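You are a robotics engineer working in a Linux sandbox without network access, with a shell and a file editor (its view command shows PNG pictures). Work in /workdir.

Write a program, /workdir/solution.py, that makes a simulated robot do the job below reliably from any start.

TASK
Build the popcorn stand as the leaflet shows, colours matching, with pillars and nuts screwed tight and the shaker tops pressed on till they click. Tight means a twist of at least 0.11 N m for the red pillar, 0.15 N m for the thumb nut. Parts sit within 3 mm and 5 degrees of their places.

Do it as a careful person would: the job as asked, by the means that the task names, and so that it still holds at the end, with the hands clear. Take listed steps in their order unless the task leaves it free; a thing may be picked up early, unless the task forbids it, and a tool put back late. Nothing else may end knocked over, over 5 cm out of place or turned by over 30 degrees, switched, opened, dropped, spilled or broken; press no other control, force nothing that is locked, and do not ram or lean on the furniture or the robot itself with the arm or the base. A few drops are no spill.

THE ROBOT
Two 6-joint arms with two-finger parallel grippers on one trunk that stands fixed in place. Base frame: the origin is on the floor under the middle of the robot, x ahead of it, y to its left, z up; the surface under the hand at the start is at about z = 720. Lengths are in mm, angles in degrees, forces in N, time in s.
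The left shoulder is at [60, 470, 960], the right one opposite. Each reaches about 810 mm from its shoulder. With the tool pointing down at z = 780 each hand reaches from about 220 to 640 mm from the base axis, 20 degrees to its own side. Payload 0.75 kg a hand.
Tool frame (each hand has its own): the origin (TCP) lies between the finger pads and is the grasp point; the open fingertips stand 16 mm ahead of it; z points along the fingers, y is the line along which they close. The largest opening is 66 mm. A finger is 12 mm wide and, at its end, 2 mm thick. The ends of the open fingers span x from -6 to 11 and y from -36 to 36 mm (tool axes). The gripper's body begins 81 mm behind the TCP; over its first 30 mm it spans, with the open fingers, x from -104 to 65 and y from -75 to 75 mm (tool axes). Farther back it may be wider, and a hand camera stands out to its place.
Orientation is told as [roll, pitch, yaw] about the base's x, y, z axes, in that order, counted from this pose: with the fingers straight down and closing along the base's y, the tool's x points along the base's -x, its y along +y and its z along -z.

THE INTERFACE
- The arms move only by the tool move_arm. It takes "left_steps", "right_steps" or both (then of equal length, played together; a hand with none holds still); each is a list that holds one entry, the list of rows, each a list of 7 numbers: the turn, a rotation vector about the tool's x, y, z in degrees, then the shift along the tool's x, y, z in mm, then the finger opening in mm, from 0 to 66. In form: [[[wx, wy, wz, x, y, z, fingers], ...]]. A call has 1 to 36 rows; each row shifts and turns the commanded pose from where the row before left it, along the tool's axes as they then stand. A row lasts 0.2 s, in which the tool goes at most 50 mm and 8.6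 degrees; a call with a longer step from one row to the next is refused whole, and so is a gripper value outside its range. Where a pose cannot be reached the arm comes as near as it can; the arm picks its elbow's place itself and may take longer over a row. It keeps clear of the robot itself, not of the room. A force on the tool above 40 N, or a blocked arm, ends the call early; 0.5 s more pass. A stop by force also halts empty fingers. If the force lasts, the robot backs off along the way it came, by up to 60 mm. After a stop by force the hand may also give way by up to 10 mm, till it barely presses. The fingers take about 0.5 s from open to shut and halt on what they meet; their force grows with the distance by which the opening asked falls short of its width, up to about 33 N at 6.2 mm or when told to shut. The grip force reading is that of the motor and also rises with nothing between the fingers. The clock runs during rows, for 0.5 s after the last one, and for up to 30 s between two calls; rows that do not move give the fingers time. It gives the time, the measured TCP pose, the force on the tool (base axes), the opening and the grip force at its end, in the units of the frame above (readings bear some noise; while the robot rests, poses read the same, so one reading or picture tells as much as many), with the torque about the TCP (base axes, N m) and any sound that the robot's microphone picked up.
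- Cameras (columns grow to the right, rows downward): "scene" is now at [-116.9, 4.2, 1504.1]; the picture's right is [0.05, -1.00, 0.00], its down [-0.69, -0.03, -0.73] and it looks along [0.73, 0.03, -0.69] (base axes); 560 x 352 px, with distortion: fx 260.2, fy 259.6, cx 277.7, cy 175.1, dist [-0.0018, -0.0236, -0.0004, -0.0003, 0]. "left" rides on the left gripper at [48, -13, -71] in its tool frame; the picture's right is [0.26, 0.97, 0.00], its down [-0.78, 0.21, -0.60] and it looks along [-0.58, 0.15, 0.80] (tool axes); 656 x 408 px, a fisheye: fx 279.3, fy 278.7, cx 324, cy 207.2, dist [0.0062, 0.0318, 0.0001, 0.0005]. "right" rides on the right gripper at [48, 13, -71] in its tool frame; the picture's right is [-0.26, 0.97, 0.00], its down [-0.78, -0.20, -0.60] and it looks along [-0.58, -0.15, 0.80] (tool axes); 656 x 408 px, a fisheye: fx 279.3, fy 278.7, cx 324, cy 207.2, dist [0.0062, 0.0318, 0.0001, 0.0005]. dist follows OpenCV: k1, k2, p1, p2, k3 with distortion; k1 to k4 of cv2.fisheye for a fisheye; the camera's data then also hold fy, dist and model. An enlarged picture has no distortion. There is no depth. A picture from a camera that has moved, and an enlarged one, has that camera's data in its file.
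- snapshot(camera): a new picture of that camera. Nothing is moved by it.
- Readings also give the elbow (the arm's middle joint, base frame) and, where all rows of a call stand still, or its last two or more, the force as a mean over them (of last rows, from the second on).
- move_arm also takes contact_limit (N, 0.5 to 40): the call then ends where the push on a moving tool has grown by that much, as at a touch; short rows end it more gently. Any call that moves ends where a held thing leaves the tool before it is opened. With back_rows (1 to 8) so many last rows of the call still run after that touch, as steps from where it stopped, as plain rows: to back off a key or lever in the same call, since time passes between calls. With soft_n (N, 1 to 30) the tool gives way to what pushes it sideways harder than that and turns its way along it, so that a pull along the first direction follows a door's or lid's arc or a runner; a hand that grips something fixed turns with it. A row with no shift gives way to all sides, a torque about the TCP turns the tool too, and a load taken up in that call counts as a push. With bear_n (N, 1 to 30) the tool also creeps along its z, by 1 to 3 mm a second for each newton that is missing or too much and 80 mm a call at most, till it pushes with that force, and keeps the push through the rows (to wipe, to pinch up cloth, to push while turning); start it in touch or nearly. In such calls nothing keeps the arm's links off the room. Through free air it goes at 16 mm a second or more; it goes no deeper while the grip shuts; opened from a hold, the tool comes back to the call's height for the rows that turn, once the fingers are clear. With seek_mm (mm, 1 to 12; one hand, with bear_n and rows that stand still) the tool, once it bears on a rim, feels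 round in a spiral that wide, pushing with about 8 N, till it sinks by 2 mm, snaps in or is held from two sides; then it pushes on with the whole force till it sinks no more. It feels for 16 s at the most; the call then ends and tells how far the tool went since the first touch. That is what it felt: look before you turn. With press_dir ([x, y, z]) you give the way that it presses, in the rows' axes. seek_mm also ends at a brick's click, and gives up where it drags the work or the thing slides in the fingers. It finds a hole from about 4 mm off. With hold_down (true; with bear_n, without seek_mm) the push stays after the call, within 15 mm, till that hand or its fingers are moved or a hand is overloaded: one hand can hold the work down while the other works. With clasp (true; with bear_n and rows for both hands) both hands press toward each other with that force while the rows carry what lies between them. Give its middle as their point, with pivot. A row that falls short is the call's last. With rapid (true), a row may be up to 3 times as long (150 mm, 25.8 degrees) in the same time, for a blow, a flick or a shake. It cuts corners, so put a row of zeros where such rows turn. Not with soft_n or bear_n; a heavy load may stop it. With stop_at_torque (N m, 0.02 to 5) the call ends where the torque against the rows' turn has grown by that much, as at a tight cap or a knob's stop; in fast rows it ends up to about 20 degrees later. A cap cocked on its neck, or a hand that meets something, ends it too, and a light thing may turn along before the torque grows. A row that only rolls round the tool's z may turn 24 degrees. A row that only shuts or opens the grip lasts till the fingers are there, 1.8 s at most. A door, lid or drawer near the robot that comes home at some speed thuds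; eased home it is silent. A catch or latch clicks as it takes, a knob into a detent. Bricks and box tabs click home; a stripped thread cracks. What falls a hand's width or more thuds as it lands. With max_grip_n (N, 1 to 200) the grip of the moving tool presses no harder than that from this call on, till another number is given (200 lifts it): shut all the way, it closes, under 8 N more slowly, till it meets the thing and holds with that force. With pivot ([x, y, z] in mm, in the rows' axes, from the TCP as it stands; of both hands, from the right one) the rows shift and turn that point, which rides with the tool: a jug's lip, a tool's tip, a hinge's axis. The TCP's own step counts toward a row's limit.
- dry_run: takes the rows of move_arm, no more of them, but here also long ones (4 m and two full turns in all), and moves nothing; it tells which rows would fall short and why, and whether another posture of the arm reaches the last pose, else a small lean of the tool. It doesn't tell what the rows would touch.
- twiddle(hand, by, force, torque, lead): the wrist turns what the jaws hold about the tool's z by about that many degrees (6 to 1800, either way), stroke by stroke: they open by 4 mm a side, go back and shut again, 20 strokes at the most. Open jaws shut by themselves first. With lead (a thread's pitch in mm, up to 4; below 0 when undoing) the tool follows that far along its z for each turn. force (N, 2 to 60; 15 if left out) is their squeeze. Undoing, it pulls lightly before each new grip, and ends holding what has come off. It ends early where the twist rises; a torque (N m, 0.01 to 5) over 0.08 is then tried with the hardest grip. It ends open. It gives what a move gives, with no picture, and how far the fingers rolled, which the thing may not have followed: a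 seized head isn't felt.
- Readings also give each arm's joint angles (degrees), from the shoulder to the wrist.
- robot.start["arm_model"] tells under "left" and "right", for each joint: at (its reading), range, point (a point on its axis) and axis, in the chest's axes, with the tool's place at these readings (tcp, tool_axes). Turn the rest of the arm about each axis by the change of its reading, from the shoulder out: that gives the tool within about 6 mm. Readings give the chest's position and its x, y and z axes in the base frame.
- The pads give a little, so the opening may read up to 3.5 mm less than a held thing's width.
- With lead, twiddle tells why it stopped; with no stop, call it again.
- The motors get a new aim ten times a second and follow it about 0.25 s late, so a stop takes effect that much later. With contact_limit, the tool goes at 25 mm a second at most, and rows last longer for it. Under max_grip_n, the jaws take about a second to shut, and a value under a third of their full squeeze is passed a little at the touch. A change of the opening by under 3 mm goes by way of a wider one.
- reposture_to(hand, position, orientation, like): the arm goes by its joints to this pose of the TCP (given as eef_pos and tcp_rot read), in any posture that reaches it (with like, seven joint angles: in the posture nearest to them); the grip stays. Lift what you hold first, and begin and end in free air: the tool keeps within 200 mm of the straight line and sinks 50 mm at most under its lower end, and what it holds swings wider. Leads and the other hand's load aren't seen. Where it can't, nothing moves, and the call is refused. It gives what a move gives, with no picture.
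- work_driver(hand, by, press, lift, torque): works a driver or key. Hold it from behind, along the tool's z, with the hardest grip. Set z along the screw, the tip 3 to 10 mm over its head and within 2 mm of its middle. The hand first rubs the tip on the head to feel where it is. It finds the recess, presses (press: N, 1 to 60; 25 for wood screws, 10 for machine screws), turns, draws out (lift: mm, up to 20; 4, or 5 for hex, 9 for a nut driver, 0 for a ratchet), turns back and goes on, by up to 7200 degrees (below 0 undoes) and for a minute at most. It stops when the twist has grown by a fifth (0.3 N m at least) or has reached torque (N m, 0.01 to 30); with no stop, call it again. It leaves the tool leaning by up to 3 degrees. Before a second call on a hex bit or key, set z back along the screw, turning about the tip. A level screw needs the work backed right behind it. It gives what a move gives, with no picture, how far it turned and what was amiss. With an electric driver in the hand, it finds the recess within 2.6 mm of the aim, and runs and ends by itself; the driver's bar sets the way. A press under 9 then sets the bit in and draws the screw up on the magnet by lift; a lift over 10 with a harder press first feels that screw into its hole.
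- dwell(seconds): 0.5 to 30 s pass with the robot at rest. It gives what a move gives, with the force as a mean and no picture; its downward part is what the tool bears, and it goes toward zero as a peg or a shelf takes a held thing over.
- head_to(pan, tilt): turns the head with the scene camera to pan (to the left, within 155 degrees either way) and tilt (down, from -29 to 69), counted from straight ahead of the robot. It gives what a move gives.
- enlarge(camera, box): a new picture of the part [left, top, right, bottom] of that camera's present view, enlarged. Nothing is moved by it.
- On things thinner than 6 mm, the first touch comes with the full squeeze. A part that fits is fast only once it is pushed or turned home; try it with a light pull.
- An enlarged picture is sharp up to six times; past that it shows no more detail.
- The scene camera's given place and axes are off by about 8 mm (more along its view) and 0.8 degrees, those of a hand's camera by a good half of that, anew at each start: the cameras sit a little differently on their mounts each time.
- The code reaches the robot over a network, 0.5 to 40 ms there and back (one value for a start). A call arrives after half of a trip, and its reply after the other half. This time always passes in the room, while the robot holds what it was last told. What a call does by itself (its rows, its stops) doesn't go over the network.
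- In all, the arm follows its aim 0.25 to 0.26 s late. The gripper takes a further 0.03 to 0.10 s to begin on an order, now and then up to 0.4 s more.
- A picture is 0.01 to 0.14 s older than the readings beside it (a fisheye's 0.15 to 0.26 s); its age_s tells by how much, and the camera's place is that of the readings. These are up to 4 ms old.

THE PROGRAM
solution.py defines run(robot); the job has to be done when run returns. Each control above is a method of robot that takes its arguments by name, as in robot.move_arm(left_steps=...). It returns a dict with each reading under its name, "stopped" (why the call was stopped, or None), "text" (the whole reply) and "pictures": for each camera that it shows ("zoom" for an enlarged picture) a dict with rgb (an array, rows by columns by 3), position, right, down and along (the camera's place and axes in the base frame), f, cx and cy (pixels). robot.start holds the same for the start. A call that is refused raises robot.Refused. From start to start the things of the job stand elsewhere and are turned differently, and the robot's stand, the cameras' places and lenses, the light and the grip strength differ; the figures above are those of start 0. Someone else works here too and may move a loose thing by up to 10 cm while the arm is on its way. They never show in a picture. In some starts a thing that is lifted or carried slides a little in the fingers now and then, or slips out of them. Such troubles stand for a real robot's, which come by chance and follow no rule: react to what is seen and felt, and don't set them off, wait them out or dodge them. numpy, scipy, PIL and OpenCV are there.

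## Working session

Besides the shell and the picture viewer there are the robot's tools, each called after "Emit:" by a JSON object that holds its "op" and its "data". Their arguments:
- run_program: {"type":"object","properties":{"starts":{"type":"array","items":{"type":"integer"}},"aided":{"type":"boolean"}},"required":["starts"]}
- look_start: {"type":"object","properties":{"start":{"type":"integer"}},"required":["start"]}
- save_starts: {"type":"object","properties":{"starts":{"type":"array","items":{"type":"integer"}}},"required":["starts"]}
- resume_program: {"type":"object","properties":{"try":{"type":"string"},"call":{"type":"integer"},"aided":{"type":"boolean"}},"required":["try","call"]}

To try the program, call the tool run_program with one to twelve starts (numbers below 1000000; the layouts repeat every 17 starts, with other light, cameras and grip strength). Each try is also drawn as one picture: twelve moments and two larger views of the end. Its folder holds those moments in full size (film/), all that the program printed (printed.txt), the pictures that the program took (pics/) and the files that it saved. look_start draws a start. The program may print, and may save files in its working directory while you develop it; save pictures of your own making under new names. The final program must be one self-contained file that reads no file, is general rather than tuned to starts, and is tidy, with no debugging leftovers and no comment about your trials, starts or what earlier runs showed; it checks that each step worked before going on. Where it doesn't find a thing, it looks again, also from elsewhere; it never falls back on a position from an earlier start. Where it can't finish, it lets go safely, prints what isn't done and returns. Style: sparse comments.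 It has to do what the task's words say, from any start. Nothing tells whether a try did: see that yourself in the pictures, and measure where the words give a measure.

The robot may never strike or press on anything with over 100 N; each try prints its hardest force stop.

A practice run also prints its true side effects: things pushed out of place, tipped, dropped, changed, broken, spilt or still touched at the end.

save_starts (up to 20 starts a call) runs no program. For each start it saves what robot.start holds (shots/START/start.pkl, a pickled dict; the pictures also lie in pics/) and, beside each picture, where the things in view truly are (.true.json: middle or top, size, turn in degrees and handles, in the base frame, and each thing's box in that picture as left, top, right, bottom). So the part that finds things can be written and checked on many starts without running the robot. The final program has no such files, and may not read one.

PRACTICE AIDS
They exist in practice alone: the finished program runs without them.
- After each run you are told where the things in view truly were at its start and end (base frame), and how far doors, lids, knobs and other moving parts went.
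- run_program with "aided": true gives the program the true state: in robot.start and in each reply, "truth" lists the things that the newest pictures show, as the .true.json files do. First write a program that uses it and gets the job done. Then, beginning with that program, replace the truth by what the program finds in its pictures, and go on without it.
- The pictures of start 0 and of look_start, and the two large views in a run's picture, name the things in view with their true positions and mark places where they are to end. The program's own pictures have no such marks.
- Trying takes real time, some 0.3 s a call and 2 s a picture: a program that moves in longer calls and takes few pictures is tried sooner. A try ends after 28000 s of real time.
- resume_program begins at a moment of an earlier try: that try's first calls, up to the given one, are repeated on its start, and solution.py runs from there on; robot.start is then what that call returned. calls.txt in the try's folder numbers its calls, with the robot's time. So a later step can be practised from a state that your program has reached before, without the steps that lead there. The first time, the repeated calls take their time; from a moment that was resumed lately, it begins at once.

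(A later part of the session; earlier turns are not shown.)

Emit:
{"op": "run_program", "data": {"starts": [1058,1060,1061,1062,1064,1065,1067,1069,1070,1057]}}

```text
start 1058: the program ran to its end; ended at 1769 s after 1454 calls; force stops 0; side effects: none; picture: runs/043_start1058/film.png
truly, at the start (base frame, mm): popcorn stand base middle [530.0, -5.0, 736.0], turned -90.0 degrees; tub rack middle [558.0, 295.0, 749.0], turned -90.0 degrees; popcorn sign middle [658.0, 295.0, 775.0], turned -90.0 degrees; blue striped popcorn tub middle [598.0, -489.0, 744.0], turned 5.0 degrees; salt shaker middle [651.0, -59.0, 753.0], turned 98.0 degrees; yellow striped popcorn tub middle [654.0, -537.0, 763.0], turned 109.0 degrees; cheese shaker middle [375.0, -392.0, 753.0], turned 54.0 degrees; red striped popcorn tub middle [360.0, -480.0, 763.0], turned -18.0 degrees; chilli shaker middle [363.0, -221.0, 753.0], turned -107.0 degrees; red pillar middle [382.0, 330.0, 751.0], turned 141.0 degrees; red pillar middle [726.0, 245.0, 751.0], turned -146.0 degrees; thumb nut middle [415.0, -41.0, 730.0], turned -147.0 degrees; blue shaker top middle [306.0, 28.0, 728.0], turned 61.0 degrees; yellow shaker top middle [654.0, -355.0, 737.0], turned 49.0 degrees; red shaker top middle [495.0, -265.0, 737.0], turned -41.0 degrees; green parts board middle [550.0, -305.0, 724.0], turned -90.0 degrees
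truly, at the end (base frame, mm): popcorn stand base middle [304.0, -16.0, 736.0], turned -90.0 degrees; tub rack middle [334.0, -17.0, 788.0], turned -90.0 degrees; popcorn sign middle [368.0, -17.0, 820.0], turned -90.0 degrees; blue striped popcorn tub middle [326.0, 51.0, 783.0], turned 40.0 degrees; salt shaker middle [253.0, 51.0, 765.0], turned -173.0 degrees; yellow striped popcorn tub middle [325.0, -15.0, 783.0], turned 177.0 degrees; cheese shaker middle [252.0, -15.0, 765.0], turned 122.0 degrees; red striped popcorn tub middle [326.0, -81.0, 783.0], turned 39.0 degrees; chilli shaker middle [251.0, -81.0, 765.0], turned -109.0 degrees; thumb nut middle [326.0, -135.0, 802.0], turned 122.0 degrees; red pillar middle [326.0, -135.0, 771.0], turned -58.0 degrees; thumb nut middle [327.0, 103.0, 802.0], turned -75.0 degrees; blue shaker top middle [253.0, 51.0, 796.0], turned 70.0 degrees; yellow shaker top middle [252.0, -15.0, 796.0], turned 99.0 degrees; red shaker top middle [251.0, -81.0, 796.0], turned -8.0 degrees
t 1768.5 []

start 1060: the program ran to its end; ended at 1845 s after 1453 calls; force stops 0; side effects: none; picture: runs/043_start1060/film.png
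truly, at the start (base frame, mm): popcorn stand base middle [450.0, 17.0, 736.0], turned 180.0 degrees; tub rack middle [558.0, 295.0, 749.0], turned -90.0 degrees; popcorn sign middle [658.0, 295.0, 775.0], turned -90.0 degrees; blue striped popcorn tub middle [639.0, -195.0, 772.0], turned -93.0 degrees; salt shaker middle [366.0, -127.0, 753.0], turned -133.0 degrees; yellow striped popcorn tub middle [299.0, -349.0, 763.0], turned 86.0 degrees; cheese shaker middle [646.0, -355.0, 762.0], turned 138.0 degrees; red striped popcorn tub middle [480.0, -420.0, 772.0], turned 82.0 degrees; chilli shaker middle [786.0, -308.0, 753.0], turned -41.0 degrees; red pillar middle [478.0, 176.0, 760.0], turned 173.0 degrees; thumb nut middle [417.0, 460.0, 730.0], turned 39.0 degrees; red pillar middle [640.0, 133.0, 751.0], turned -56.0 degrees; blue shaker top middle [651.0, -500.0, 728.0], turned 71.0 degrees; yellow shaker top middle [650.0, -77.0, 728.0], turned -167.0 degrees; red shaker top middle [344.0, -244.0, 728.0], turned -142.0 degrees; grey parts board middle [550.0, 295.0, 733.0], turned -90.0 degrees
truly, at the end (base frame, mm): popcorn stand base middle [301.0, -14.0, 736.0], turned -95.0 degrees; tub rack middle [330.0, -16.0, 788.0], turned -95.0 degrees; popcorn sign middle [364.0, -19.0, 820.0], turned -95.0 degrees; blue striped popcorn tub middle [329.0, 52.0, 783.0], turned -68.0 degrees; salt shaker middle [255.0, 57.0, 765.0], turned -178.0 degrees; yellow striped popcorn tub middle [323.0, -16.0, 783.0], turned -163.0 degrees; cheese shaker middle [248.0, -8.0, 765.0], turned 2.0 degrees; red striped popcorn tub middle [316.0, -81.0, 783.0], turned 162.0 degrees; chilli shaker middle [242.0, -73.0, 765.0], turned -12.0 degrees; thumb nut middle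 [334.0, 103.0, 802.0], turned 91.0 degrees; red pillar middle [312.0, -134.0, 771.0], turned 49.0 degrees; thumb nut middle [312.0, -134.0, 802.0], turned 173.0 degrees; blue shaker top middle [255.0, 57.0, 796.0], turned 136.0 degrees; yellow shaker top middle [248.0, -8.0, 796.0], turned 117.0 degrees; red shaker top middle [242.0, -73.0, 796.0], turned -79.0 degrees
t 1844.9 ['719 the right nut is no longer where it was', '1277 the blue top has swung round in the fingers']

start 1061: the program ran to its end; ended at 1752 s after 1454 calls; force stops 0; side effects: none; picture: runs/043_start1061/film.png
truly, at the start (base frame, mm): popcorn stand base middle [537.0, 1.0, 736.0], turned -81.0 degrees; tub rack middle [558.0, 295.0, 749.0], turned -90.0 degrees; popcorn sign middle [658.0, 295.0, 775.0], turned -90.0 degrees; blue striped popcorn tub middle [786.0, -392.0, 763.0], turned 174.0 degrees; salt shaker middle [564.0, -495.0, 739.0], turned -178.0 degrees; yellow striped popcorn tub middle [611.0, -344.0, 772.0], turned -150.0 degrees; cheese shaker middle [420.0, -526.0, 753.0], turned -94.0 degrees; red striped popcorn tub middle [448.0, -248.0, 772.0], turned -129.0 degrees; chilli shaker middle [581.0, -187.0, 762.0], turned -128.0 degrees; red pillar middle [439.0, 468.0, 751.0], turned -133.0 degrees; thumb nut middle [376.0, 90.0, 730.0], turned 2.0 degrees; red pillar middle [478.0, 350.0, 760.0], turned -96.0 degrees; thumb nut middle [391.0, 402.0, 730.0], turned -136.0 degrees; blue shaker top middle [347.0, -428.0, 728.0], turned -11.0 degrees; yellow shaker top middle [349.0, -214.0, 728.0], turned 94.0 degrees; red shaker top middle [323.0, -362.0, 728.0], turned 173.0 degrees
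truly, at the end (base frame, mm): popcorn stand base middle [313.0, -22.0, 736.0], turned -92.0 degrees; tub rack middle [343.0, -24.0, 788.0], turned -92.0 degrees; popcorn sign middle [377.0, -24.0, 820.0], turned -92.0 degrees; blue striped popcorn tub middle [336.0, 43.0, 783.0], turned -97.0 degrees; salt shaker middle [262.0, 45.0, 765.0], turned -26.0 degrees; yellow striped popcorn tub middle [334.0, -25.0, 783.0], turned -69.0 degrees; cheese shaker middle [260.0, -20.0, 765.0], turned 34.0 degrees; red striped popcorn tub middle [334.0, -87.0, 783.0], turned -107.0 degrees; chilli shaker middle [258.0, -86.0, 765.0], turned -31.0 degrees; red pillar middle [338.0, 96.0, 771.0], turned -110.0 degrees; thumb nut middle [331.0, -142.0, 802.0], turned -87.0 degrees; red pillar middle [331.0, -142.0, 771.0], turned 172.0 degrees; thumb nut middle [338.0, 96.0, 802.0], turned -109.0 degrees; blue shaker top middle [262.0, 45.0, 796.0], turned 67.0 degrees; yellow shaker top middle [260.0, -20.0, 796.0], turned 172.0 degrees; red shaker top middle [258.0, -86.0, 796.0], turned -119.0 degrees
t 1752.5 ['846 the sign is not home and fast', '1077 stopped in row 9 (right hand): the held thing left the tool; the commanded pose is now the measured one', '1251 the fingers did not get round the red shaker']

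start 1062: the program ran to its end; ended at 1654 s after 1369 calls; force stops 0; side effects: none; picture: runs/043_start1062/film.png
truly, at the start (base frame, mm): popcorn stand base middle [538.0, 2.0, 736.0], turned -90.0 degrees; tub rack middle [589.0, 305.0, 749.0], turned -92.0 degrees; popcorn sign middle [690.0, 302.0, 775.0], turned -92.0 degrees; blue striped popcorn tub middle [332.0, -351.0, 763.0], turned -106.0 degrees; salt shaker middle [671.0, -478.0, 753.0], turned -131.0 degrees; yellow striped popcorn tub middle [595.0, -339.0, 772.0], turned 16.0 degrees; cheese shaker middle [484.0, -231.0, 762.0], turned 42.0 degrees; red striped popcorn tub middle [447.0, -419.0, 772.0], turned -105.0 degrees; chilli shaker middle [327.0, 39.0, 753.0], turned 22.0 degrees; red pillar middle [456.0, 421.0, 760.0], turned -119.0 degrees; thumb nut middle [376.0, 249.0, 730.0], turned 2.0 degrees; red pillar middle [363.0, 379.0, 751.0], turned -36.0 degrees; thumb nut middle [371.0, -59.0, 730.0], turned -167.0 degrees; yellow shaker top middle [598.0, -203.0, 737.0], turned 38.0 degrees; red shaker top middle [297.0, -97.0, 728.0], turned -35.0 degrees; green parts board middle [562.0, -295.0, 724.0], turned -92.0 degrees
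truly, at the end (base frame, mm): popcorn stand base middle [311.0, -16.0, 736.0], turned -92.0 degrees; tub rack middle [341.0, -18.0, 788.0], turned -92.0 degrees; popcorn sign middle [375.0, -20.0, 820.0], turned -92.0 degrees; blue striped popcorn tub middle [335.0, 47.0, 783.0], turned -35.0 degrees; salt shaker middle [261.0, 53.0, 765.0], turned -155.0 degrees; yellow striped popcorn tub middle [334.0, -16.0, 783.0], turned 61.0 degrees; cheese shaker middle [258.0, -13.0, 765.0], turned -91.0 degrees; red striped popcorn tub middle [330.0, -84.0, 783.0], turned -56.0 degrees; chilli shaker middle [256.0, -79.0, 765.0], turned 31.0 degrees; thumb nut middle [338.0, 102.0, 802.0], turned 57.0 degrees; red pillar middle [328.0, -135.0, 771.0], turned -169.0 degrees; thumb nut middle [328.0, -135.0, 802.0], turned -103.0 degrees; blue shaker top middle [261.0, 53.0, 796.0], turned 30.0 degrees; yellow shaker top middle [258.0, -13.0, 796.0], turned 86.0 degrees; red shaker top middle [256.0, -79.0, 796.0], turned -58.0 degrees
t 1654.1 []

start 1064: the program ran to its end; ended at 839 s after 648 calls; force stops 0; side effects: none; picture: runs/043_start1064/film.png
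truly, at the start (base frame, mm): popcorn stand base middle [557.0, -3.0, 736.0], turned -90.0 degrees; tub rack middle [558.0, 295.0, 749.0], turned -90.0 degrees; popcorn sign middle [658.0, 295.0, 775.0], turned -90.0 degrees; blue striped popcorn tub middle [475.0, -190.0, 772.0], turned -74.0 degrees; salt shaker middle [738.0, -484.0, 753.0], turned -66.0 degrees; yellow striped popcorn tub middle [426.0, -296.0, 772.0], turned -161.0 degrees; cheese shaker middle [607.0, -374.0, 762.0], turned -94.0 degrees; red striped popcorn tub middle [763.0, -291.0, 763.0], turned 78.0 degrees; chilli shaker middle [631.0, -176.0, 762.0], turned 11.0 degrees; red pillar middle [364.0, 216.0, 751.0], turned 116.0 degrees; thumb nut middle [356.0, 95.0, 730.0], turned 16.0 degrees; red pillar middle [465.0, 270.0, 760.0], turned -97.0 degrees; thumb nut middle [463.0, 348.0, 739.0], turned 89.0 degrees; blue shaker top middle [561.0, -447.0, 733.0], turned 44.0 degrees; yellow shaker top middle [338.0, -367.0, 728.0], turned 17.0 degrees; red shaker top middle [354.0, -173.0, 728.0], turned 76.0 degrees
truly, at the end (base frame, mm): popcorn stand base middle [312.0, -27.0, 736.0], turned -91.0 degrees; tub rack middle [341.0, -28.0, 788.0], turned -91.0 degrees; popcorn sign middle [658.0, 295.0, 775.0], turned -90.0 degrees; blue striped popcorn tub middle [499.0, -238.0, 772.0], turned -70.0 degrees; salt shaker middle [738.0, -484.0, 753.0], turned -66.0 degrees; yellow striped popcorn tub middle [426.0, -296.0, 772.0], turned -161.0 degrees; cheese shaker middle [607.0, -374.0, 762.0], turned -94.0 degrees; red striped popcorn tub middle [763.0, -291.0, 763.0], turned 78.0 degrees; chilli shaker middle [631.0, -176.0, 762.0], turned 11.0 degrees; red pillar middle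 [333.0, -146.0, 771.0], turned 116.0 degrees; red pillar middle [336.0, 92.0, 771.0], turned -58.0 degrees; thumb nut middle [336.0, 92.0, 802.0], turned 31.0 degrees; blue shaker top middle [561.0, -447.0, 733.0], turned 44.0 degrees; yellow shaker top middle [338.0, -367.0, 728.0], turned 17.0 degrees; red shaker top middle [464.0, -397.0, 737.0], turned 36.0 degrees
guments)
  File "solution.py", line 2074, in mount
    self.fetch(name, seat)
    ~~~~~~~~~~^^^^^^^^^^^^
  File "solution.py", line 1760, in fetch
    thing = self.locate(name)
  File "solution.py", line 1584, in locate
    return self.things[name]
           ~~~~~~~~~~~^^^^^^
KeyError: 'right nut'

t 838.5 []

start 1065: the program ran to its end; ended at 1761 s after 1416 calls; force stops 1, the hardest at 40 N; side effects: none; picture: runs/043_start1065/film.png
truly, at the start (base frame, mm): popcorn stand base middle [537.0, -15.0, 736.0], turned -93.0 degrees; tub rack middle [558.0, 295.0, 749.0], turned -90.0 degrees; popcorn sign middle [658.0, 295.0, 775.0], turned -90.0 degrees; blue striped popcorn tub middle [421.0, -282.0, 772.0], turned -117.0 degrees; salt shaker middle [519.0, -202.0, 762.0], turned -48.0 degrees; yellow striped popcorn tub middle [792.0, -298.0, 763.0], turned -34.0 degrees; cheese shaker middle [369.0, -365.0, 753.0], turned 103.0 degrees; red striped popcorn tub middle [599.0, -359.0, 772.0], turned -42.0 degrees; chilli shaker middle [371.0, 31.0, 753.0], turned 158.0 degrees; red pillar middle [366.0, 367.0, 732.0], turned -89.0 degrees; thumb nut middle [359.0, 221.0, 730.0], turned 14.0 degrees; red pillar middle [366.0, 424.0, 751.0], turned -80.0 degrees; thumb nut middle [474.0, 416.0, 739.0], turned -104.0 degrees; blue shaker top middle [350.0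, -166.0, 728.0], turned -140.0 degrees; yellow shaker top middle [605.0, -506.0, 728.0], turned 4.0 degrees; red shaker top middle [486.0, -526.0, 728.0], turned 50.0 degrees
truly, at the end (base frame, mm): popcorn stand base middle [317.0, -43.0, 736.0], turned -96.0 degrees; tub rack middle [347.0, -48.0, 788.0], turned -96.0 degrees; popcorn sign middle [380.0, -52.0, 820.0], turned -96.0 degrees; blue striped popcorn tub middle [345.0, 19.0, 783.0], turned -93.0 degrees; salt shaker middle [272.0, 28.0, 765.0], turned 35.0 degrees; yellow striped popcorn tub middle [339.0, -45.0, 783.0], turned 48.0 degrees; cheese shaker middle [265.0, -37.0, 765.0], turned 15.0 degrees; red striped popcorn tub middle [332.0, -112.0, 783.0], turned -6.0 degrees; chilli shaker middle [258.0, -103.0, 765.0], turned 1.0 degrees; red pillar middle [326.0, -164.0, 771.0], turned -166.0 degrees; thumb nut middle [326.0, -164.0, 802.0], turned -1.0 degrees; red pillar middle [352.0, 72.0, 771.0], turned -46.0 degrees; thumb nut middle [352.0, 72.0, 802.0], turned -141.0 degrees; blue shaker top middle [272.0, 28.0, 796.0], turned -136.0 degrees; yellow shaker top middle [265.0, -37.0, 796.0], turned 105.0 degrees; red shaker top middle [258.0, -103.0, 796.0], turned 132.0 degrees
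t 1760.9 ['358 the fingers did not shut on the right pillar', '931 the sign is not home and fast']

start 1067: the program ran to its end; ended at 1898 s after 1507 calls; force stops 0; side effects: none; picture: runs/043_start1067/film.png
truly, at the start (base frame, mm): popcorn stand base middle [553.0, -9.0, 736.0], turned -82.0 degrees; tub rack middle [558.0, 295.0, 749.0], turned -90.0 degrees; popcorn sign middle [658.0, 295.0, 775.0], turned -90.0 degrees; blue striped popcorn tub middle [702.0, -508.0, 763.0], turned -126.0 degrees; salt shaker middle [381.0, -122.0, 753.0], turned -134.0 degrees; yellow striped popcorn tub middle [308.0, -301.0, 763.0], turned 26.0 degrees; cheese shaker middle [744.0, -361.0, 739.0], turned -90.0 degrees; red striped popcorn tub middle [449.0, -287.0, 772.0], turned 158.0 degrees; chilli shaker middle [760.0, -283.0, 753.0], turned -120.0 degrees; red pillar middle [446.0, 449.0, 751.0], turned 72.0 degrees; thumb nut middle [375.0, 111.0, 730.0], turned 37.0 degrees; red pillar middle [385.0, 58.0, 751.0], turned 136.0 degrees; thumb nut middle [401.0, -14.0, 730.0], turned 149.0 degrees; blue shaker top middle [545.0, -307.0, 737.0], turned 121.0 degrees; yellow shaker top middle [457.0, -495.0, 728.0], turned -179.0 degrees; red shaker top middle [565.0, -517.0, 728.0], turned -51.0 degrees
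truly, at the end (base frame, mm): popcorn stand base middle [316.0, -29.0, 736.0], turned -87.0 degrees; tub rack middle [345.0, -28.0, 788.0], turned -87.0 degrees; popcorn sign middle [380.0, -26.0, 820.0], turned -87.0 degrees; blue striped popcorn tub middle [334.0, 38.0, 783.0], turned -62.0 degrees; salt shaker middle [260.0, 33.0, 765.0], turned -81.0 degrees; yellow striped popcorn tub middle [339.0, -28.0, 783.0], turned -154.0 degrees; cheese shaker middle [273.0, -43.0, 758.0], turned -50.0 degrees; red striped popcorn tub middle [341.0, -94.0, 783.0], turned -170.0 degrees; chilli shaker middle [267.0, -98.0, 765.0], turned -122.0 degrees; thumb nut middle [332.0, 91.0, 802.0], turned 51.0 degrees; thumb nut middle [344.0, -147.0, 802.0], turned -145.0 degrees; blue shaker top middle [260.0, 33.0, 796.0], turned 173.0 degrees; yellow shaker top middle [293.0, -65.0, 765.0], turned -135.0 degrees; red shaker top middle [565.0, -517.0, 728.0], turned -51.0 degrees; green parts board middle [550.0, -305.0, 724.0], turned -90.0 degrees; grey parts board middle [552.0, 295.0, 733.0], turned -90.0 degrees
t 1898.1 ['1356 the yellow top is not in its place', '1390 the yellow top has to be taken another way', '1400 the yellow top has to be taken another way', '1421 the fingers did not shut on the yellow top', '1445 the fingers did not shut on the yellow top', '1458 the yellow top has to be taken another way', '1468 the yellow top is no longer where it was', '1499 the yellow top cannot be reached', '1507 the yellow top cannot be reached']

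start 1069: the program ran to its end; ended at 1643 s after 1358 calls; force stops 0; side effects: none; picture: runs/043_start1069/film.png
truly, at the start (base frame, mm): popcorn stand base middle [553.0, -88.0, 736.0], turned -92.0 degrees; tub rack middle [556.0, 200.0, 749.0], turned -90.0 degrees; popcorn sign middle [657.0, 201.0, 775.0], turned -90.0 degrees; blue striped popcorn tub middle [724.0, -584.0, 763.0], turned -104.0 degrees; salt shaker middle [735.0, -407.0, 753.0], turned -23.0 degrees; yellow striped popcorn tub middle [285.0, -332.0, 763.0], turned 44.0 degrees; cheese shaker middle [618.0, -412.0, 762.0], turned 52.0 degrees; red striped popcorn tub middle [365.0, -312.0, 745.0], turned -56.0 degrees; chilli shaker middle [614.0, -286.0, 762.0], turned -30.0 degrees; red pillar middle [393.0, 310.0, 751.0], turned 171.0 degrees; thumb nut middle [419.0, 45.0, 730.0], turned -70.0 degrees; red pillar middle [433.0, 162.0, 760.0], turned -98.0 degrees; thumb nut middle [375.0, 98.0, 730.0], turned 117.0 degrees; blue shaker top middle [393.0, -600.0, 728.0], turned 180.0 degrees; yellow shaker top middle [522.0, -432.0, 737.0], turned -78.0 degrees; red shaker top middle [307.0, -112.0, 728.0], turned 86.0 degrees
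truly, at the end (base frame, mm): popcorn stand base middle [301.0, -36.0, 736.0], turned -99.0 degrees; tub rack middle [331.0, -41.0, 788.0], turned -99.0 degrees; popcorn sign middle [364.0, -47.0, 820.0], turned -99.0 degrees; blue striped popcorn tub middle [332.0, 24.0, 783.0], turned -54.0 degrees; salt shaker middle [260.0, 38.0, 765.0], turned 135.0 degrees; yellow striped popcorn tub middle [323.0, -38.0, 783.0], turned 64.0 degrees; cheese shaker middle [249.0, -27.0, 765.0], turned -77.0 degrees; red striped popcorn tub middle [313.0, -104.0, 783.0], turned -96.0 degrees; chilli shaker middle [239.0, -92.0, 765.0], turned 91.0 degrees; red pillar middle [341.0, 78.0, 771.0], turned -98.0 degrees; thumb nut middle [305.0, -157.0, 802.0], turned 123.0 degrees; red pillar middle [305.0, -157.0, 771.0], turned 49.0 degrees; thumb nut middle [341.0, 78.0, 802.0], turned 172.0 degrees; blue shaker top middle [260.0, 38.0, 796.0], turned -90.0 degrees; yellow shaker top middle [249.0, -27.0, 796.0], turned -17.0 degrees; red shaker top middle [239.0, -92.0, 796.0], turned 136.0 degrees
t 1643.3 ['1157 the red shaker has to be taken another way']

start 1070: the program ran to its end; ended at 1633 s after 1312 calls; force stops 0; side effects: none; picture: runs/043_start1070/film.png
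truly, at the start (base frame, mm): popcorn stand base middle [475.0, -12.0, 736.0], turned -6.0 degrees; tub rack middle [558.0, 295.0, 749.0], turned -90.0 degrees; popcorn sign middle [658.0, 295.0, 775.0], turned -90.0 degrees; blue striped popcorn tub middle [768.0, -367.0, 763.0], turned 90.0 degrees; salt shaker middle [355.0, -338.0, 753.0], turned 32.0 degrees; yellow striped popcorn tub middle [512.0, -358.0, 772.0], turned 137.0 degrees; cheese shaker middle [447.0, -480.0, 753.0], turned -116.0 degrees; red striped popcorn tub middle [682.0, -347.0, 772.0], turned 175.0 degrees; chilli shaker middle [324.0, -195.0, 753.0], turned -87.0 degrees; red pillar middle [470.0, 412.0, 760.0], turned 131.0 degrees; thumb nut middle [430.0, 468.0, 730.0], turned -52.0 degrees; red pillar middle [356.0, 395.0, 732.0], turned -95.0 degrees; thumb nut middle [408.0, 162.0, 735.0], turned 114.0 degrees; blue shaker top middle [606.0, -354.0, 737.0], turned 131.0 degrees; yellow shaker top middle [622.0, -151.0, 728.0], turned 96.0 degrees; red shaker top middle [595.0, -428.0, 737.0], turned 80.0 degrees
truly, at the end (base frame, mm): popcorn stand base middle [310.0, -23.0, 736.0], turned -94.0 degrees; tub rack middle [340.0, -26.0, 788.0], turned -94.0 degrees; popcorn sign middle [374.0, -29.0, 820.0], turned -94.0 degrees; blue striped popcorn tub middle [336.0, 42.0, 783.0], turned -118.0 degrees; salt shaker middle [262.0, 46.0, 765.0], turned -82.0 degrees; yellow striped popcorn tub middle [332.0, -24.0, 783.0], turned 175.0 degrees; cheese shaker middle [258.0, -19.0, 765.0], turned 10.0 degrees; red striped popcorn tub middle [327.0, -92.0, 783.0], turned -145.0 degrees; chilli shaker middle [253.0, -84.0, 765.0], turned -81.0 degrees; thumb nut middle [340.0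, 94.0, 802.0], turned -39.0 degrees; red pillar middle [324.0, -143.0, 771.0], turned 81.0 degrees; thumb nut middle [324.0, -143.0, 802.0], turned -149.0 degrees; blue shaker top middle [262.0, 46.0, 796.0], turned 178.0 degrees; yellow shaker top middle [258.0, -19.0, 796.0], turned 133.0 degrees; red shaker top middle [253.0, -84.0, 796.0], turned 124.0 degrees
t 1633.4 ['133 the right nut has to be taken another way']

start 1057: the program ran to its end; ended at 1844 s after 1510 calls; force stops 3, the hardest at 40 N; side effects: none; picture: runs/043_start1057/film.png
truly, at the start (base frame, mm): popcorn stand base middle [509.0, -6.0, 736.0], turned -97.0 degrees; tub rack middle [558.0, 295.0, 749.0], turned -90.0 degrees; popcorn sign middle [658.0, 295.0, 775.0], turned -90.0 degrees; blue striped popcorn tub middle [463.0, -295.0, 772.0], turned -126.0 degrees; salt shaker middle [770.0, -264.0, 753.0], turned -21.0 degrees; yellow striped popcorn tub middle [597.0, -220.0, 772.0], turned 23.0 degrees; cheese shaker middle [613.0, -344.0, 762.0], turned 126.0 degrees; red striped popcorn tub middle [731.0, -504.0, 763.0], turned -149.0 degrees; chilli shaker middle [649.0, -84.0, 753.0], turned 102.0 degrees; red pillar middle [517.0, 463.0, 733.0], turned 178.0 degrees; thumb nut middle [368.0, 416.0, 730.0], turned -97.0 degrees; red pillar middle [371.0, 166.0, 751.0], turned 53.0 degrees; blue shaker top middle [420.0, -211.0, 737.0], turned -177.0 degrees; yellow shaker top middle [332.0, -95.0, 728.0], turned -14.0 degrees; red shaker top middle [420.0, -433.0, 734.0], turned -44.0 degrees; green parts board middle [550.0, -305.0, 724.0], turned -90.0 degrees
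truly, at the end (base frame, mm): popcorn stand base middle [324.0, -21.0, 736.0], turned -96.0 degrees; tub rack middle [354.0, -24.0, 788.0], turned -96.0 degrees; popcorn sign middle [388.0, -28.0, 820.0], turned -96.0 degrees; blue striped popcorn tub middle [353.0, 40.0, 783.0], turned -81.0 degrees; salt shaker middle [279.0, 51.0, 765.0], turned 132.0 degrees; yellow striped popcorn tub middle [347.0, -24.0, 783.0], turned 52.0 degrees; cheese shaker middle [272.0, -14.0, 765.0], turned 170.0 degrees; red striped popcorn tub middle [340.0, -89.0, 783.0], turned -124.0 degrees; chilli shaker middle [264.0, -81.0, 765.0], turned -94.0 degrees; red pillar middle [358.0, 95.0, 771.0], turned 172.0 degrees; thumb nut middle [358.0, 95.0, 802.0], turned -96.0 degrees; red pillar middle [334.0, -141.0, 771.0], turned -51.0 degrees; thumb nut middle [334.0, -141.0, 802.0], turned -122.0 degrees; blue shaker top middle [279.0, 51.0, 796.0], turned -143.0 degrees; yellow shaker top middle [272.0, -14.0, 796.0], turned 4.0 degrees; red shaker top middle [264.0, -81.0, 796.0], turned 34.0 degrees
t 1843.6 ['930 the fingers did not shut on the sign', '1183 the blue shaker has to be taken another way', '1456 the red top has to be taken another way']
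```

```bash
cd /workdir && cat lg.sh mv.sh && grep -v '^    \.' runs/043_start1064/log.txt | tail -60 | cut -c1-200
```

```text
# lg.sh RUN [from to] : non-move lines ; lm.sh for moves
f=$(ls -d runs/$1* | head -1)/log.txt
awk -v a=${2:-0} -v b=${3:-999999} -v m=${M:-0} '$1=="."{n=$2; if(!m) next} n>=a&&n<=b' $f | tr -s ' ' | sed 's/\[ /[/g; s/ \]/]/g; s/np.float64//g; s/array//g; s/\.\([] ]\)/\1/g' | cut -c1-${W:-170}
# compact moves
M=1 W=400 bash lg.sh $1 $2 $3 | grep -v "look<" | sed -E 's/ t [0-9.]+ p / /; s/; the commanded pose is now the measured one//; s/ \((left|right) hand\)//; s/stopped_at/st/; s/ tilt 0//' | cut -c1-${W:-190}
   fit 613 regrip left nut 0.92 d [-1.4  3.5  0.1] r [0.1 0.1 0. ] 
   fit 613 regrip left nut 0.93 d [-1.4  3.9 -0.4] r [0.  0.1 0. ] 
  stroke [16 18 31 36 41 37] T 2.5
STEP 629 t 819.9 real 1351 mount right nut
   fit 633 spot base 0.87 d [ 2.  -0.9 -0.6] r [-0.3 -0.2  0.2] 
  spot 633 base 0.87 [309.3 -25.  729.4] tilt 0 
   fit 636 spot right nut 0.99 d [-0.4 -0.3  1.3] r [ 0.   0.5 -0. ] 
  spot 636 right nut 0.99 [ 581.1 -274.6  740.9] tilt 0 
   fit 636 spot blue tub 0.17 d [ 4.8 -5.2 -1. ] r [-13.7   7.3   0. ] 
  spot 636 blue tub 0.13 [ 477.9 -192.6  770.9] tilt 16 
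   fit 636 spot blue top 0.52 d [ 4.   4.4 -0.4] r [-27.3  -2.6  -0. ] 
  spot 636 blue top 0.58 [ 558.8 -446.9  727. ] tilt 14 
   fit 636 spot red top 0.93 d [-0.5 -1.4 -0.4] r [-0.3  0.4 -0. ] 
  spot 636 red top 0.93 [ 460.8 -395.7  736.8] tilt 0 
   fit 648 spot yellow tub 0.89 d [ 0.2 -0.1 -0.3] r [-0.  0. -0.] 
  spot 648 yellow tub 0.89 [ 425.7 -294.3  769.9] tilt 1 
   fit 648 spot red tub 0.77 d [-0.1  0.  -0.5] r [0. 0. 0.] 
  spot 648 red tub 0.77 [ 761.6 -288.7  762.4] tilt 1 
   fit 648 spot blue shaker 0.89 d [-0.1  0.1 -0.1] r [-0.  -0.1  0. ] 
  spot 648 blue shaker 0.89 [ 736.8 -481.7  754. ] tilt 4 
   fit 648 spot yellow shaker 0.83 d [-0.1 -0.   0.1] r [-0.1 -0.1 -0. ] 
  spot 648 yellow shaker 0.83 [ 605.2 -371.7  763.1] tilt 2 
   fit 648 spot red shaker 0.72 d [ 0.6 -0.1 -0.3] r [0.3 0.9 0. ] 
  spot 648 red shaker 0.72 [ 630.9 -173.6  761.1] tilt 3 
   fit 648 spot blue top 0.54 d [ 0.8  2.6 -0.2] r [ -1.9 -32.5   1. ] 
  spot 648 blue top 0.79 [ 556.  -442.8  736.5] tilt 20 
   fit 648 spot yellow top 0.92 d [ 0.   0.  -0.3] r [-0.1 -0.  -0. ] 
  spot 648 yellow top 0.92 [ 336.4 -365.2  727.8] tilt 1 
   fit 648 spot red top 0.83 d [ 0.7  1.3 -0.3] r [0.1 0.1 0. ] 
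  spot 648 red top 0.83 [ 461.5 -394.4  736.8] tilt 0 
   fit 648 spot right nut 0.35 d [-0.7  0.8 -0.1] r [ 0.  0. -0.] 
  spot 648 right nut 0.31 [ 580.4 -273.8  740.8] tilt 0 
  spot 648 blue tub 0.90 [ 497.1 -236.   771.3] tilt 1 
  spot 648 right nut 0.41 [249.9  41.3 752.8] tilt 88 
Traceback (most recent call last):
  File "solution.py", line 2250, in run
    try: real_run(robot)
         ~~~~~~~~^^^^^^^
  File "solution.py", line 2157, in run
    builder.build()
    ~~~~~~~~~~~~~^^
  File "solution.py", line 2137, in build
    self.mount_all()
    ~~~~~~~~~~~~~~^^
  File "solution.py", line 2151, in mount_all
    self.persist(self.mount, name)
    ~~~~~~~~~~~~^^^^^^^^^^^^^^^^^^
  File "solution.py", line 2126, in persist
    return step(*arguments)
  File "solution.py", line 2074, in mount
    self.fetch(name, seat)
    ~~~~~~~~~~^^^^^^^^^^^^
  File "solution.py", line 1760, in fetch
    thing = self.locate(name)
  File "solution.py", line 1584, in locate
    return self.things[name]
           ~~~~~~~~~~~^^^^^^
KeyError: 'right nut'

END 648 838.5 1391 MB 310 cpu 70
```

```bash
cd /workdir && grep -n "STEP\|SETBACK" runs/043_start1067/log.txt | tail -24; cat lib.py
```

```text
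1100:STEP 937 t 1175.6 real 1996 mount yellow tub
1159:STEP 983 t 1224.0 real 2071 mount red tub
1216:STEP 1028 t 1267.3 real 2137 mount blue shaker
1271:STEP 1067 t 1305.7 real 2189 mount yellow shaker
1398:STEP 1169 t 1433.9 real 2323 mount red shaker
1485:STEP 1240 t 1510.1 real 2403 mount blue top
1556:STEP 1310 t 1575.9 real 2491 mount yellow top
1625:SETBACK 1356 the yellow top is not in its place
1626:STEP 1356 t 1627.0 real 2571 mount yellow top
1652:SETBACK 1390 the yellow top has to be taken another way
1653:STEP 1390 t 1681.4 real 2652 mount yellow top
1667:SETBACK 1400 the yellow top has to be taken another way
1668:STEP 1400 t 1697.2 real 2675 mount yellow top
1693:SETBACK 1421 the fingers did not shut on the yellow top
1697:STEP 1424 t 1730.8 real 2719 mount yellow top
1723:SETBACK 1445 the fingers did not shut on the yellow top
1727:STEP 1448 t 1766.6 real 2762 mount yellow top
1742:SETBACK 1458 the yellow top has to be taken another way
1743:STEP 1458 t 1802.9 real 2813 mount yellow top
1756:SETBACK 1468 the yellow top is no longer where it was
1757:STEP 1468 t 1846.9 real 2865 mount yellow top
1781:SETBACK 1499 the yellow top cannot be reached
1782:STEP 1499 t 1884.2 real 2909 mount yellow top
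1793:SETBACK 1507 the yellow top cannot be reached
import os,pickle,types,json,glob,sys,time
for f in sorted(glob.glob('/workdir/src/[a-z]_*.py')): exec(compile(open(f).read(),f,'exec'))
from maps import things as true_things
np.set_printoptions(precision=2, suppress=True, linewidth=220)
def log(*a): print(*a)
def log_move(*a): pass
def pic(f):
    c=json.load(open(f[:-4]+'.json')); c['rgb']=cv2.imread(f)[...,::-1].copy(); return c
def sview(c): return Camera(c,vec(*c['position']),camera_axes(c))
def zooms(s): return [sview(pic(f)) for f in sorted(glob.glob(glob.glob('/workdir/runs/02[45]_start%d'%s)[0]+'/pics/*zoom.png'))] if s>33 else [sview(c) for c in pickle.load(open('/workdir/runs/005_start%d/survey.pkl'%s,'rb'))[1:7]]
def draw(im,view,thing,col=(0,255,0),others=(),k=1):
    for u in view.project(thing.outline(view.eye,others)[0]): cv2.circle(im,tuple(np.int32(((u+.5)*k-.5).round())),1 if k>1 else 0,col,-1)
def show(ims,cols,k=1,out='/workdir/v/a.png'):
    h=max(i.shape[0] for i in ims); w=max(i.shape[1] for i in ims); M=np.zeros((-(-len(ims)//cols)*h,cols*w,3),np.uint8)
    for n,i in enumerate(ims): M[n//cols*h:n//cols*h+i.shape[0],n%cols*w:n%cols*w+i.shape[1]]=i
    cv2.imwrite(out,cv2.resize(M[...,::-1],None,fx=k,fy=k,interpolation=cv2.INTER_AREA))
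_d=open('/workdir/src/dbg.py').read(); exec(_d[_d.index('SH = '):_d.index('def rec(')])
from build import records
class Run:
    def __init__(s,name):
        s.dir=glob.glob('/workdir/runs/%s*'%name)[0]; s.recs=[unpack(r) for r in records(name)]; s.by={r['n']:r for r in s.recs if r['kind'] in('view','top')}; s.c={}; s.casts={}
        fs=sorted([f for f in glob.glob(s.dir+'/pics/*t.png') if '/000_' not in f],key=lambda f:int(f.split('/')[-1].split('_')[0])); vs=[r for r in s.recs if r['kind'] in('view','probe')]
        if len(fs)!=len(vs): print('pics',len(fs),'views',len(vs))
        s.files={r['n']:f for r,f in zip(vs,fs[-len(vs):] if len(fs)>len(vs) else fs)}
    def of(s,kind): return [r for r in s.recs if r['kind']==kind]
    def cast(s,side):
        if side not in s.casts: s.casts[side]=np.median([s.view(v).cast for v in s.of('cal')[-1]['shots'] if s.by[v['V']]['side']==side],0)
        return s.casts[side]
    def view(s,n):
        n=n['V'] if isinstance(n,dict) else n
        if n not in s.c:
            r=s.by[n]
            if r['kind']=='top':
                rgb=cv2.imread(s.dir+'/top%d.png'%n)[...,::-1].copy(); c=next((c for c in s.of('cal') if c['top']['V']==n),r); v=View(dict(rgb=rgb,f=r['f'],cx=r['c'][0],cy=r['c'][1]),c['eye'],c['Rc'],rgb.sum(2)==0)
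            else:
                A=types.SimpleNamespace(camera=lambda *a:(r['eye'],r['Rc']),raw=r['raw'],errors=r['errors'],width=r['width'],R=r['R'],p=r['p'],sign=1 if r['side']=='left' else -1,cast=s.cast(r['side']) if n>s.of('cal')[-1]['n'] else None)
                v=hand_view(A,pic(s.files[n]))
            v.rec=r; s.c[n]=v
            if len(s.c)>40: s.c.pop(next(iter(s.c)))
        return s.c[n]
def crop(view,thing,others=(),size=300,pad=1.25,also=(),mask=False):
    u=view.project(thing.cloud); c=(u.min(0)+u.max(0))/2; k=size/(np.ptp(u,axis=0).max()*pad)
    rgb=np.uint8(view.rgb*(.6+.4*view.mask[...,None])+(1-view.mask[...,None])*[50,0,50]) if mask else view.rgb
    im=cv2.warpAffine(rgb,np.c_[np.eye(2)*k,size/2-k*c],(size,size),flags=cv2.INTER_CUBIC)
    for t,col in [(a,(255,0,255)) for a in also]+[(thing,(0,255,0))]:
        for u in view.project(t.outline(view.eye,others)[0]): cv2.circle(im,tuple(np.int32(((u-c)*k+size/2).round())),1,col,-1)
    return im
def restore(R,n):
    "a Builder in the state of the step before call n"
    S=[s for s in R.of('state') if s['n']<=n][-1]
    class Rob:
        start=pickle.load(open('/workdir/runs/025_start46/d.pkl','rb'))['start']
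        class Refused(Exception): pass
    B=Builder(Rob()); vars(B).update(S['B']); B.things=dict(B.things)
    for A,a in zip(B.arms,S['arms']): vars(A).update(a)
    return B
```

```bash
cd /workdir && bash mv.sh 043_start1067 1310 1357; echo ......; bash lg.sh 043_start1067 1067 1170
```

```text
  1311 r travel<go 24 [467.1 -496.5 860] z [-16.9 -5.1] q6 3 F [0.8 -0.2 3.4] T [0.07 0.21 -0.04] w 65.7 0.0 
 fit 1313 spot yellow top 0.96 d [0.1 1 1.8] r [0.3 0.1 0] 
 spot 1313 yellow top 0.96 [453.3 -495.4 729.9] 
 fit 1313 spot red top 0.85 d [2.9 -1.1 -1.5] r [-0.1 0.1 0] 
 spot 1313 red top 0.85 [562.6 -519.3 726.7] tilt 1 
  1314 r travel<go 5 [452.6 -495.5 806.5] z [-0.3 0.1] q6 6 F [6.8 0.2 -3.3] T [-0.04 0.2 0.03] w 65.7 0.0 
 fit 1316 grip yellow top 0.89 d [-0.1 0.1 1] r [-0.3 -0.2 -0] 
 fit 1316 spot red top 0.79 d [1.9 -0 -1.4] r [-0 -0.1 0] 
 spot 1316 red top 0.79 [564.5 -519.3 726.8] tilt 1 
  1317 r slide<grip 3 [452.1 -495 771.3] z [-0.1 0.1] q6 6 F [0.7 -0.2 2.5] T [0.01 0.17 -0.01] w 65.7 0.0 
 fit 1319 grip yellow top 0.92 d [-0 0 -0.7] r [-0.8 -0.5 -0] 
  1320 r fingers<grip 2 [451.8 -495 770.8] z [-0.1 0.1] q6 6 F [0.9 -0.1 2.5] T [-0.02 0.21 0.02] w 57.8 0.1 
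  1321 r slide<grip 4 [453.4 -495.6 742.8] z [-0.2 0.1] q6 6 F [-5 1 3.2] T [-0.01 0.19 0] w 57.8 0.1 
  1322 r settle<grip 1 [454.3 -496.6 742.5] z [0.1 0] q6 5 F [-1.9 0.5 3.1] T [-0.03 0.22 0.06] w 57.8 0.0 
  1323 r settle<grip 1 [453.4 -495.4 740.6] z [-0.2 0.4] q6 5 F [-5.3 0.8 2.7] T [-0.08 -0.17 0.04] w 57.8 0.1 
  1324 r fingers<grip 2 [453.3 -494.7 739.9] z [-0.3 0.5] q6 5 F [-0.4 0.6 2.5] T [-0.04 0.17 0.02] w 36.3 22.2 
  1325 r lift<take 9 [454 -495.1 790.1] z [-0.2 0.5] q6 5 F [0.6 0.5 -6.5] T [-0.07 -0.17 0.05] w 36.0 21.4 
 fit 1327 check_hold yellow top 0.81 d [0.4 -0.1 0.6] r [0.4 2.6 0] 
  1328 r travel<go 34 [262.5 -32.4 837] z [2.2 1.3] q6 35 F [-0.6 1.5 3.7] T [-0.18 0.17 -0.03] w 36.0 20.6 
 fit 1330 check_hold yellow top 0.94 d [-0.3 -0.2 0.6] r [-0.3 0.5 -0] 
 fit 1330 sight base 0.61 d [0.3 0.4 -0] r [-0.1 0.5 -0.1] 
 fit 1330 sight yellow shaker 0.62 d [-0.9 0.3 0] r [0 0 -0] 
  1331 r slide<insert 3 [261.1 -32.3 818.5] z [2.1 1.6] q6 35 F [1 1.2 3.3] T [-0.23 0 0.03] w 36.0 21.4 
 fit 1333 check_hold yellow top 0.87 d [-0.2 -0.2 0.5] r [-0.2 0.3 0] 
 fit 1333 sight base 0.62 d [0.1 -0.3 0.2] r [0 0.2 0.1] 
 fit 1333 sight yellow shaker 0.67 d [-0.5 -0 0] r [-0 -0 0] 
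 insert yellow top 0 [260.18 -32.22 804.98]
  1334 r settle<insert 1 [260.5 -32.1 816.7] z [2.1 1.6] q6 35 F [0.2 0.9 3.3] T [-0.23 0.02 0.05] w 36.0 21.1 
  1335 r lower<insert 1 [261.1 -32.7 814.2] z [2.2 1.5] q6 36 F [0.1 1.5 3.2] T [-0.19 0.13 -0.05] w 36.0 21.0 
  1336 r lower<insert 1 [259.9 -32.1 811.9] z [2.4 1.5] q6 36 F [1.2 0.7 2.8] T [-0.16 0.12 -0.09] w 36.0 21.3 
  1337 r lower<insert 1 [259.5 -32.8 809] z [2.3 1.3] q6 36 F [0.9 -0.7 2.7] T [-0.17 -0.03 0.03] w 36.0 20.6 
  1338 r lower<insert 1 [259.8 -32.4 806.8] z [2.3 1.4] q6 35 F [0.1 0.5 3.2] T [-0.2 0.04 0.02] w 36.0 21.4 
  1339 r lower<insert 1 [260.5 -31.6 805.3] z [2.3 1.8] q6 35 F [-0.2 -0.4 8.4] T [-0.15 0.01 0.07] w 36.0 21.6 {'heard': 'snap'}
  1340 r lower<insert 1 [260.5 -31.6 805.3] z [2.3 1.8] q6 35 F [-1.9 -5.4 9.1] T [0 0.03 -0.03] w 36.0 21.0 
  1341 r lower<insert 1 [260.4 -31.5 805.3] z [2.3 1.8] q6 35 F [-0.3 -1 13] T [-0.36 0.18 -0.05] w 36.0 21.0 
  1342 r lower<insert 1 [260.5 -31.4 805.2] z [2.4 1.8] q6 36 F [-2.3 -4.6 13.3] T [-0.05 0.09 -0.06] w 36.0 21.2 
  1343 r lower<insert 1 [260.8 -31.2 805.2] z [2.5 1.9] q6 36 F [-0.4 -0.4 16] T [-0.38 0.08 -0.02] w 36.0 21.2 
  1344 r lower<push_home 1 [261.1 -30.9 804.9] z [2.6 2] q6 36 F [-0.3 0.6 12.7] T [-0.42 0.18 -0.05] w 36.0 21.0 
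  1345 r lower<push_home 1 [261.4 -30.8 804.8] z [2.7 2.1] q6 36 F [-0.2 1.5 17.1] T [-0.41 0.13 -0.06] w 36.0 21.4 
  1346 r let_go<release 1 [261.3 -30.7 805] z [2.7 2.1] q6 35 F [-1.2 -4.5 2] T [0.05 -0.18 0.05] w 36.0 21.3 
  1347 r fingers<let_go 2 [261.4 -30.6 805.1] z [2.7 2.1] q6 35 F [-0.5 -4.1 -1.2] T [0.04 -0.09 0.08] w 47.9 0.0 
  1348 r withdraw<release 6 [259.1 -31.3 860.1] z [2.8 2.3] q6 35 F [1.7 1.8 -4.3] T [0.16 -0.16 0.07] w 47.9 0.2 
 fit 1350 sight base 0.62 d [0.1 0 0.1] r [0 0.1 -0.1] 
 fit 1350 sight yellow shaker 0.46 d [1 0.6 0.1] r [0 -0 -0] 
 fit 1350 on_seat yellow top 0.21 d [-5.5 -4.1 -1.8] r [0.1 -0.1 -0] 
 fit 1350 on_seat yellow top 0.34 d [-3.8 -4.8 -10.6] r [3.7 -2.2 -0] 
 on seat yellow top 0.34 [-3.84 -4.76 -5.57] 0.0
  1351 r travel<go 5 [264.2 -81.2 899.5] z [-8 17.1] q6 33 F [4.6 7.7 -0.8] T [-0.2 0.09 0.1] w 66.0 0.0 
 fit 1353 sight base 0.66 d [-0.4 -0.1 0] r [-0.3 0.2 -0.1] 
 fit 1353 sight yellow shaker 0.35 d [0.7 0.9 0.1] r [0 -0 0] 
 fit 1353 on_seat yellow top 0.15 d [-2.3 -2.6 -1.2] r [0 0 -0] 
 fit 1353 on_seat yellow top 0.28 d [6.7 0.8 5.5] r [-1.3 3.7 0] 
 on seat yellow top 0.2 [6.7 0.83 10.49] 0.0
  1354 r travel<go 9 [315.8 -80.1 896.4] z [-34 20.1] q6 58 F [-6.4 -6 0.2] T [-0.02 -0.19 -0.06] w 66.0 0.1 
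 fit 1356 sight base 0.64 d [0.2 -0.2 0.7] r [-0.7 0.1 0] 
 fit 1356 sight yellow shaker 0.17 d [0.6 0.1 -0] r [0 -0 0] 
 fit 1356 on_seat yellow top 0.06 d [1 -0.7 -0.5] r [0 0 -0] 
 fit 1356 on_seat yellow top 0.19 d [6.8 0.5 -5.9] r [1.1 2.6 -0] 
 on seat yellow top 0.19 [6.81 0.53 -0.88] 0.0
SETBACK 1356 the yellow top is not in its place
STEP 1356 t 1627.0 real 2571 mount yellow top
......
 fit 1070 spot yellow shaker 0.69 d [-1.7 -0.1 0.3] r [-0 0.2 -2.2] 
 spot 1070 yellow shaker 0.69 [741.1 -362.3 739.8] tilt 92 
 shift yellow shaker ('right', (5.9), ([460., -365., 748]), 90)
 fit 1073 grip yellow shaker 0.68 d [0.7 -0.6 0.4] r [0 0.6 0.7] 
 fit 1073 spot red shaker 0.82 d [1.8 1.1 -0.4] r [1 2.3 0] 
 spot 1073 red shaker 0.82 [759.6 -284.6 753.6] tilt 1 
 fit 1077 grip yellow shaker 0.65 d [-0.1 -0.1 0] r [-0 -0.2 -0.2] 
 fit 1090 check_hold yellow shaker 0.84 d [-0.8 0.2 0.2] r [-0 0.4 0] 
 fit 1093 check_hold yellow shaker 0.82 d [-0.1 0.3 0.1] r [0.1 -0.1 -0] 
 fit 1093 spot yellow top 0.86 d [-0.6 -0.6 0] r [-0.4 0.2 -0] 
 spot 1093 yellow top 0.86 [453.1 -498.1 728.5] tilt 2 
 fit 1104 spot yellow shaker 0.57 d [0.3 1.1 2.4] r [-0 0 -0.4] 
 spot 1104 yellow shaker 0.57 [461.3 -364 752.4] tilt 90 
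 fit 1104 spot yellow top 0.67 d [-0 -0.4 -0.7] r [0.1 0.2 -0] 
 spot 1104 yellow top 0.71 [452.9 -500.6 727] tilt 1 
 shift yellow shaker ('right', (2.9), ([445., -380., 762]), 0)
 fit 1107 grip yellow shaker 0.76 d [-0.2 -0.8 -2.3] r [-0.3 0.5 0.1] 
 fit 1107 spot yellow top 0.74 d [3.1 4.1 -0.8] r [0.2 0.1 -0] 
 spot 1107 yellow top 0.74 [456 -496.5 727.3] tilt 0 
 fit 1107 spot red top 0.81 d [6.5 -1.6 -0.8] r [0.5 0.9 -0] 
 spot 1107 red top 0.81 [565.8 -519.6 727.3] tilt 1 
 fit 1110 grip yellow shaker 0.77 d [0.5 0.1 -0.7] r [0.1 -0.2 -0.3] 
 fit 1116 check_hold yellow shaker 0.90 d [0.7 0.4 0] r [0.1 -0.3 -0.1] 
 fit 1121 check_hold yellow shaker 0.89 d [0 0.2 0.6] r [-0.1 0 0] 
 fit 1132 spot yellow shaker 0.71 d [0.2 1.5 2.5] r [-0.2 0.1 -0] 
 spot 1132 yellow shaker 0.71 [446.2 -348.8 767.3] tilt 1 
 fit 1132 spot yellow top 0.80 d [-2.1 -1.7 0.3] r [-0.3 -0.1 0] 
 spot 1132 yellow top 0.80 [453.9 -498.1 728.3] tilt 0 
 fit 1136 grip yellow shaker 0.79 d [-0.7 -2 -1.2] r [0.7 0.4 -0] 
 fit 1140 grip yellow shaker 0.80 d [0.2 0 -1.2] r [0.2 0.2 -0] 
 fit 1146 check_hold yellow shaker 0.82 d [-0.2 -0.2 -0.4] r [0.6 -0.1 0] 
 fit 1149 check_hold yellow shaker 0.84 d [0.3 0.1 0.4] r [0 -0.1 0] 
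 fit 1149 sight base 0.64 d [1.2 0.5 0.6] r [-0.3 -0.1 -0] 
 fit 1149 sight base 0.89 d [-0.2 -0.2 -0.3] r [-0.1 0 0] 
 fit 1152 check_hold yellow shaker 0.86 d [0.2 0 0.3] r [-0 -0.1 0] 
 fit 1152 sight base 0.61 d [0 -0.2 1.2] r [-0.2 -0.3 -0.1] 
 fit 1152 sight base 0.90 d [-0.2 -0.1 -0.4] r [-0.1 0 0.1] 
 insert yellow shaker 0 [261.02 -31.26 777.46]
 fit 1169 sight base 0.63 d [-0.3 0.1 0.4] r [-0.4 0.1 0] 
 fit 1169 sight base 0.90 d [0 0 0] r [-0 0 0] 
 fit 1169 on_seat yellow shaker 0.75 d [0.3 -0.2 1.1] r [-0 0.2 -0] 
 on seat yellow shaker 0.75 [0.32 -0.16 1.09] 0.2
STEP 1169 t 1433.9 real 2323 mount red shaker
```

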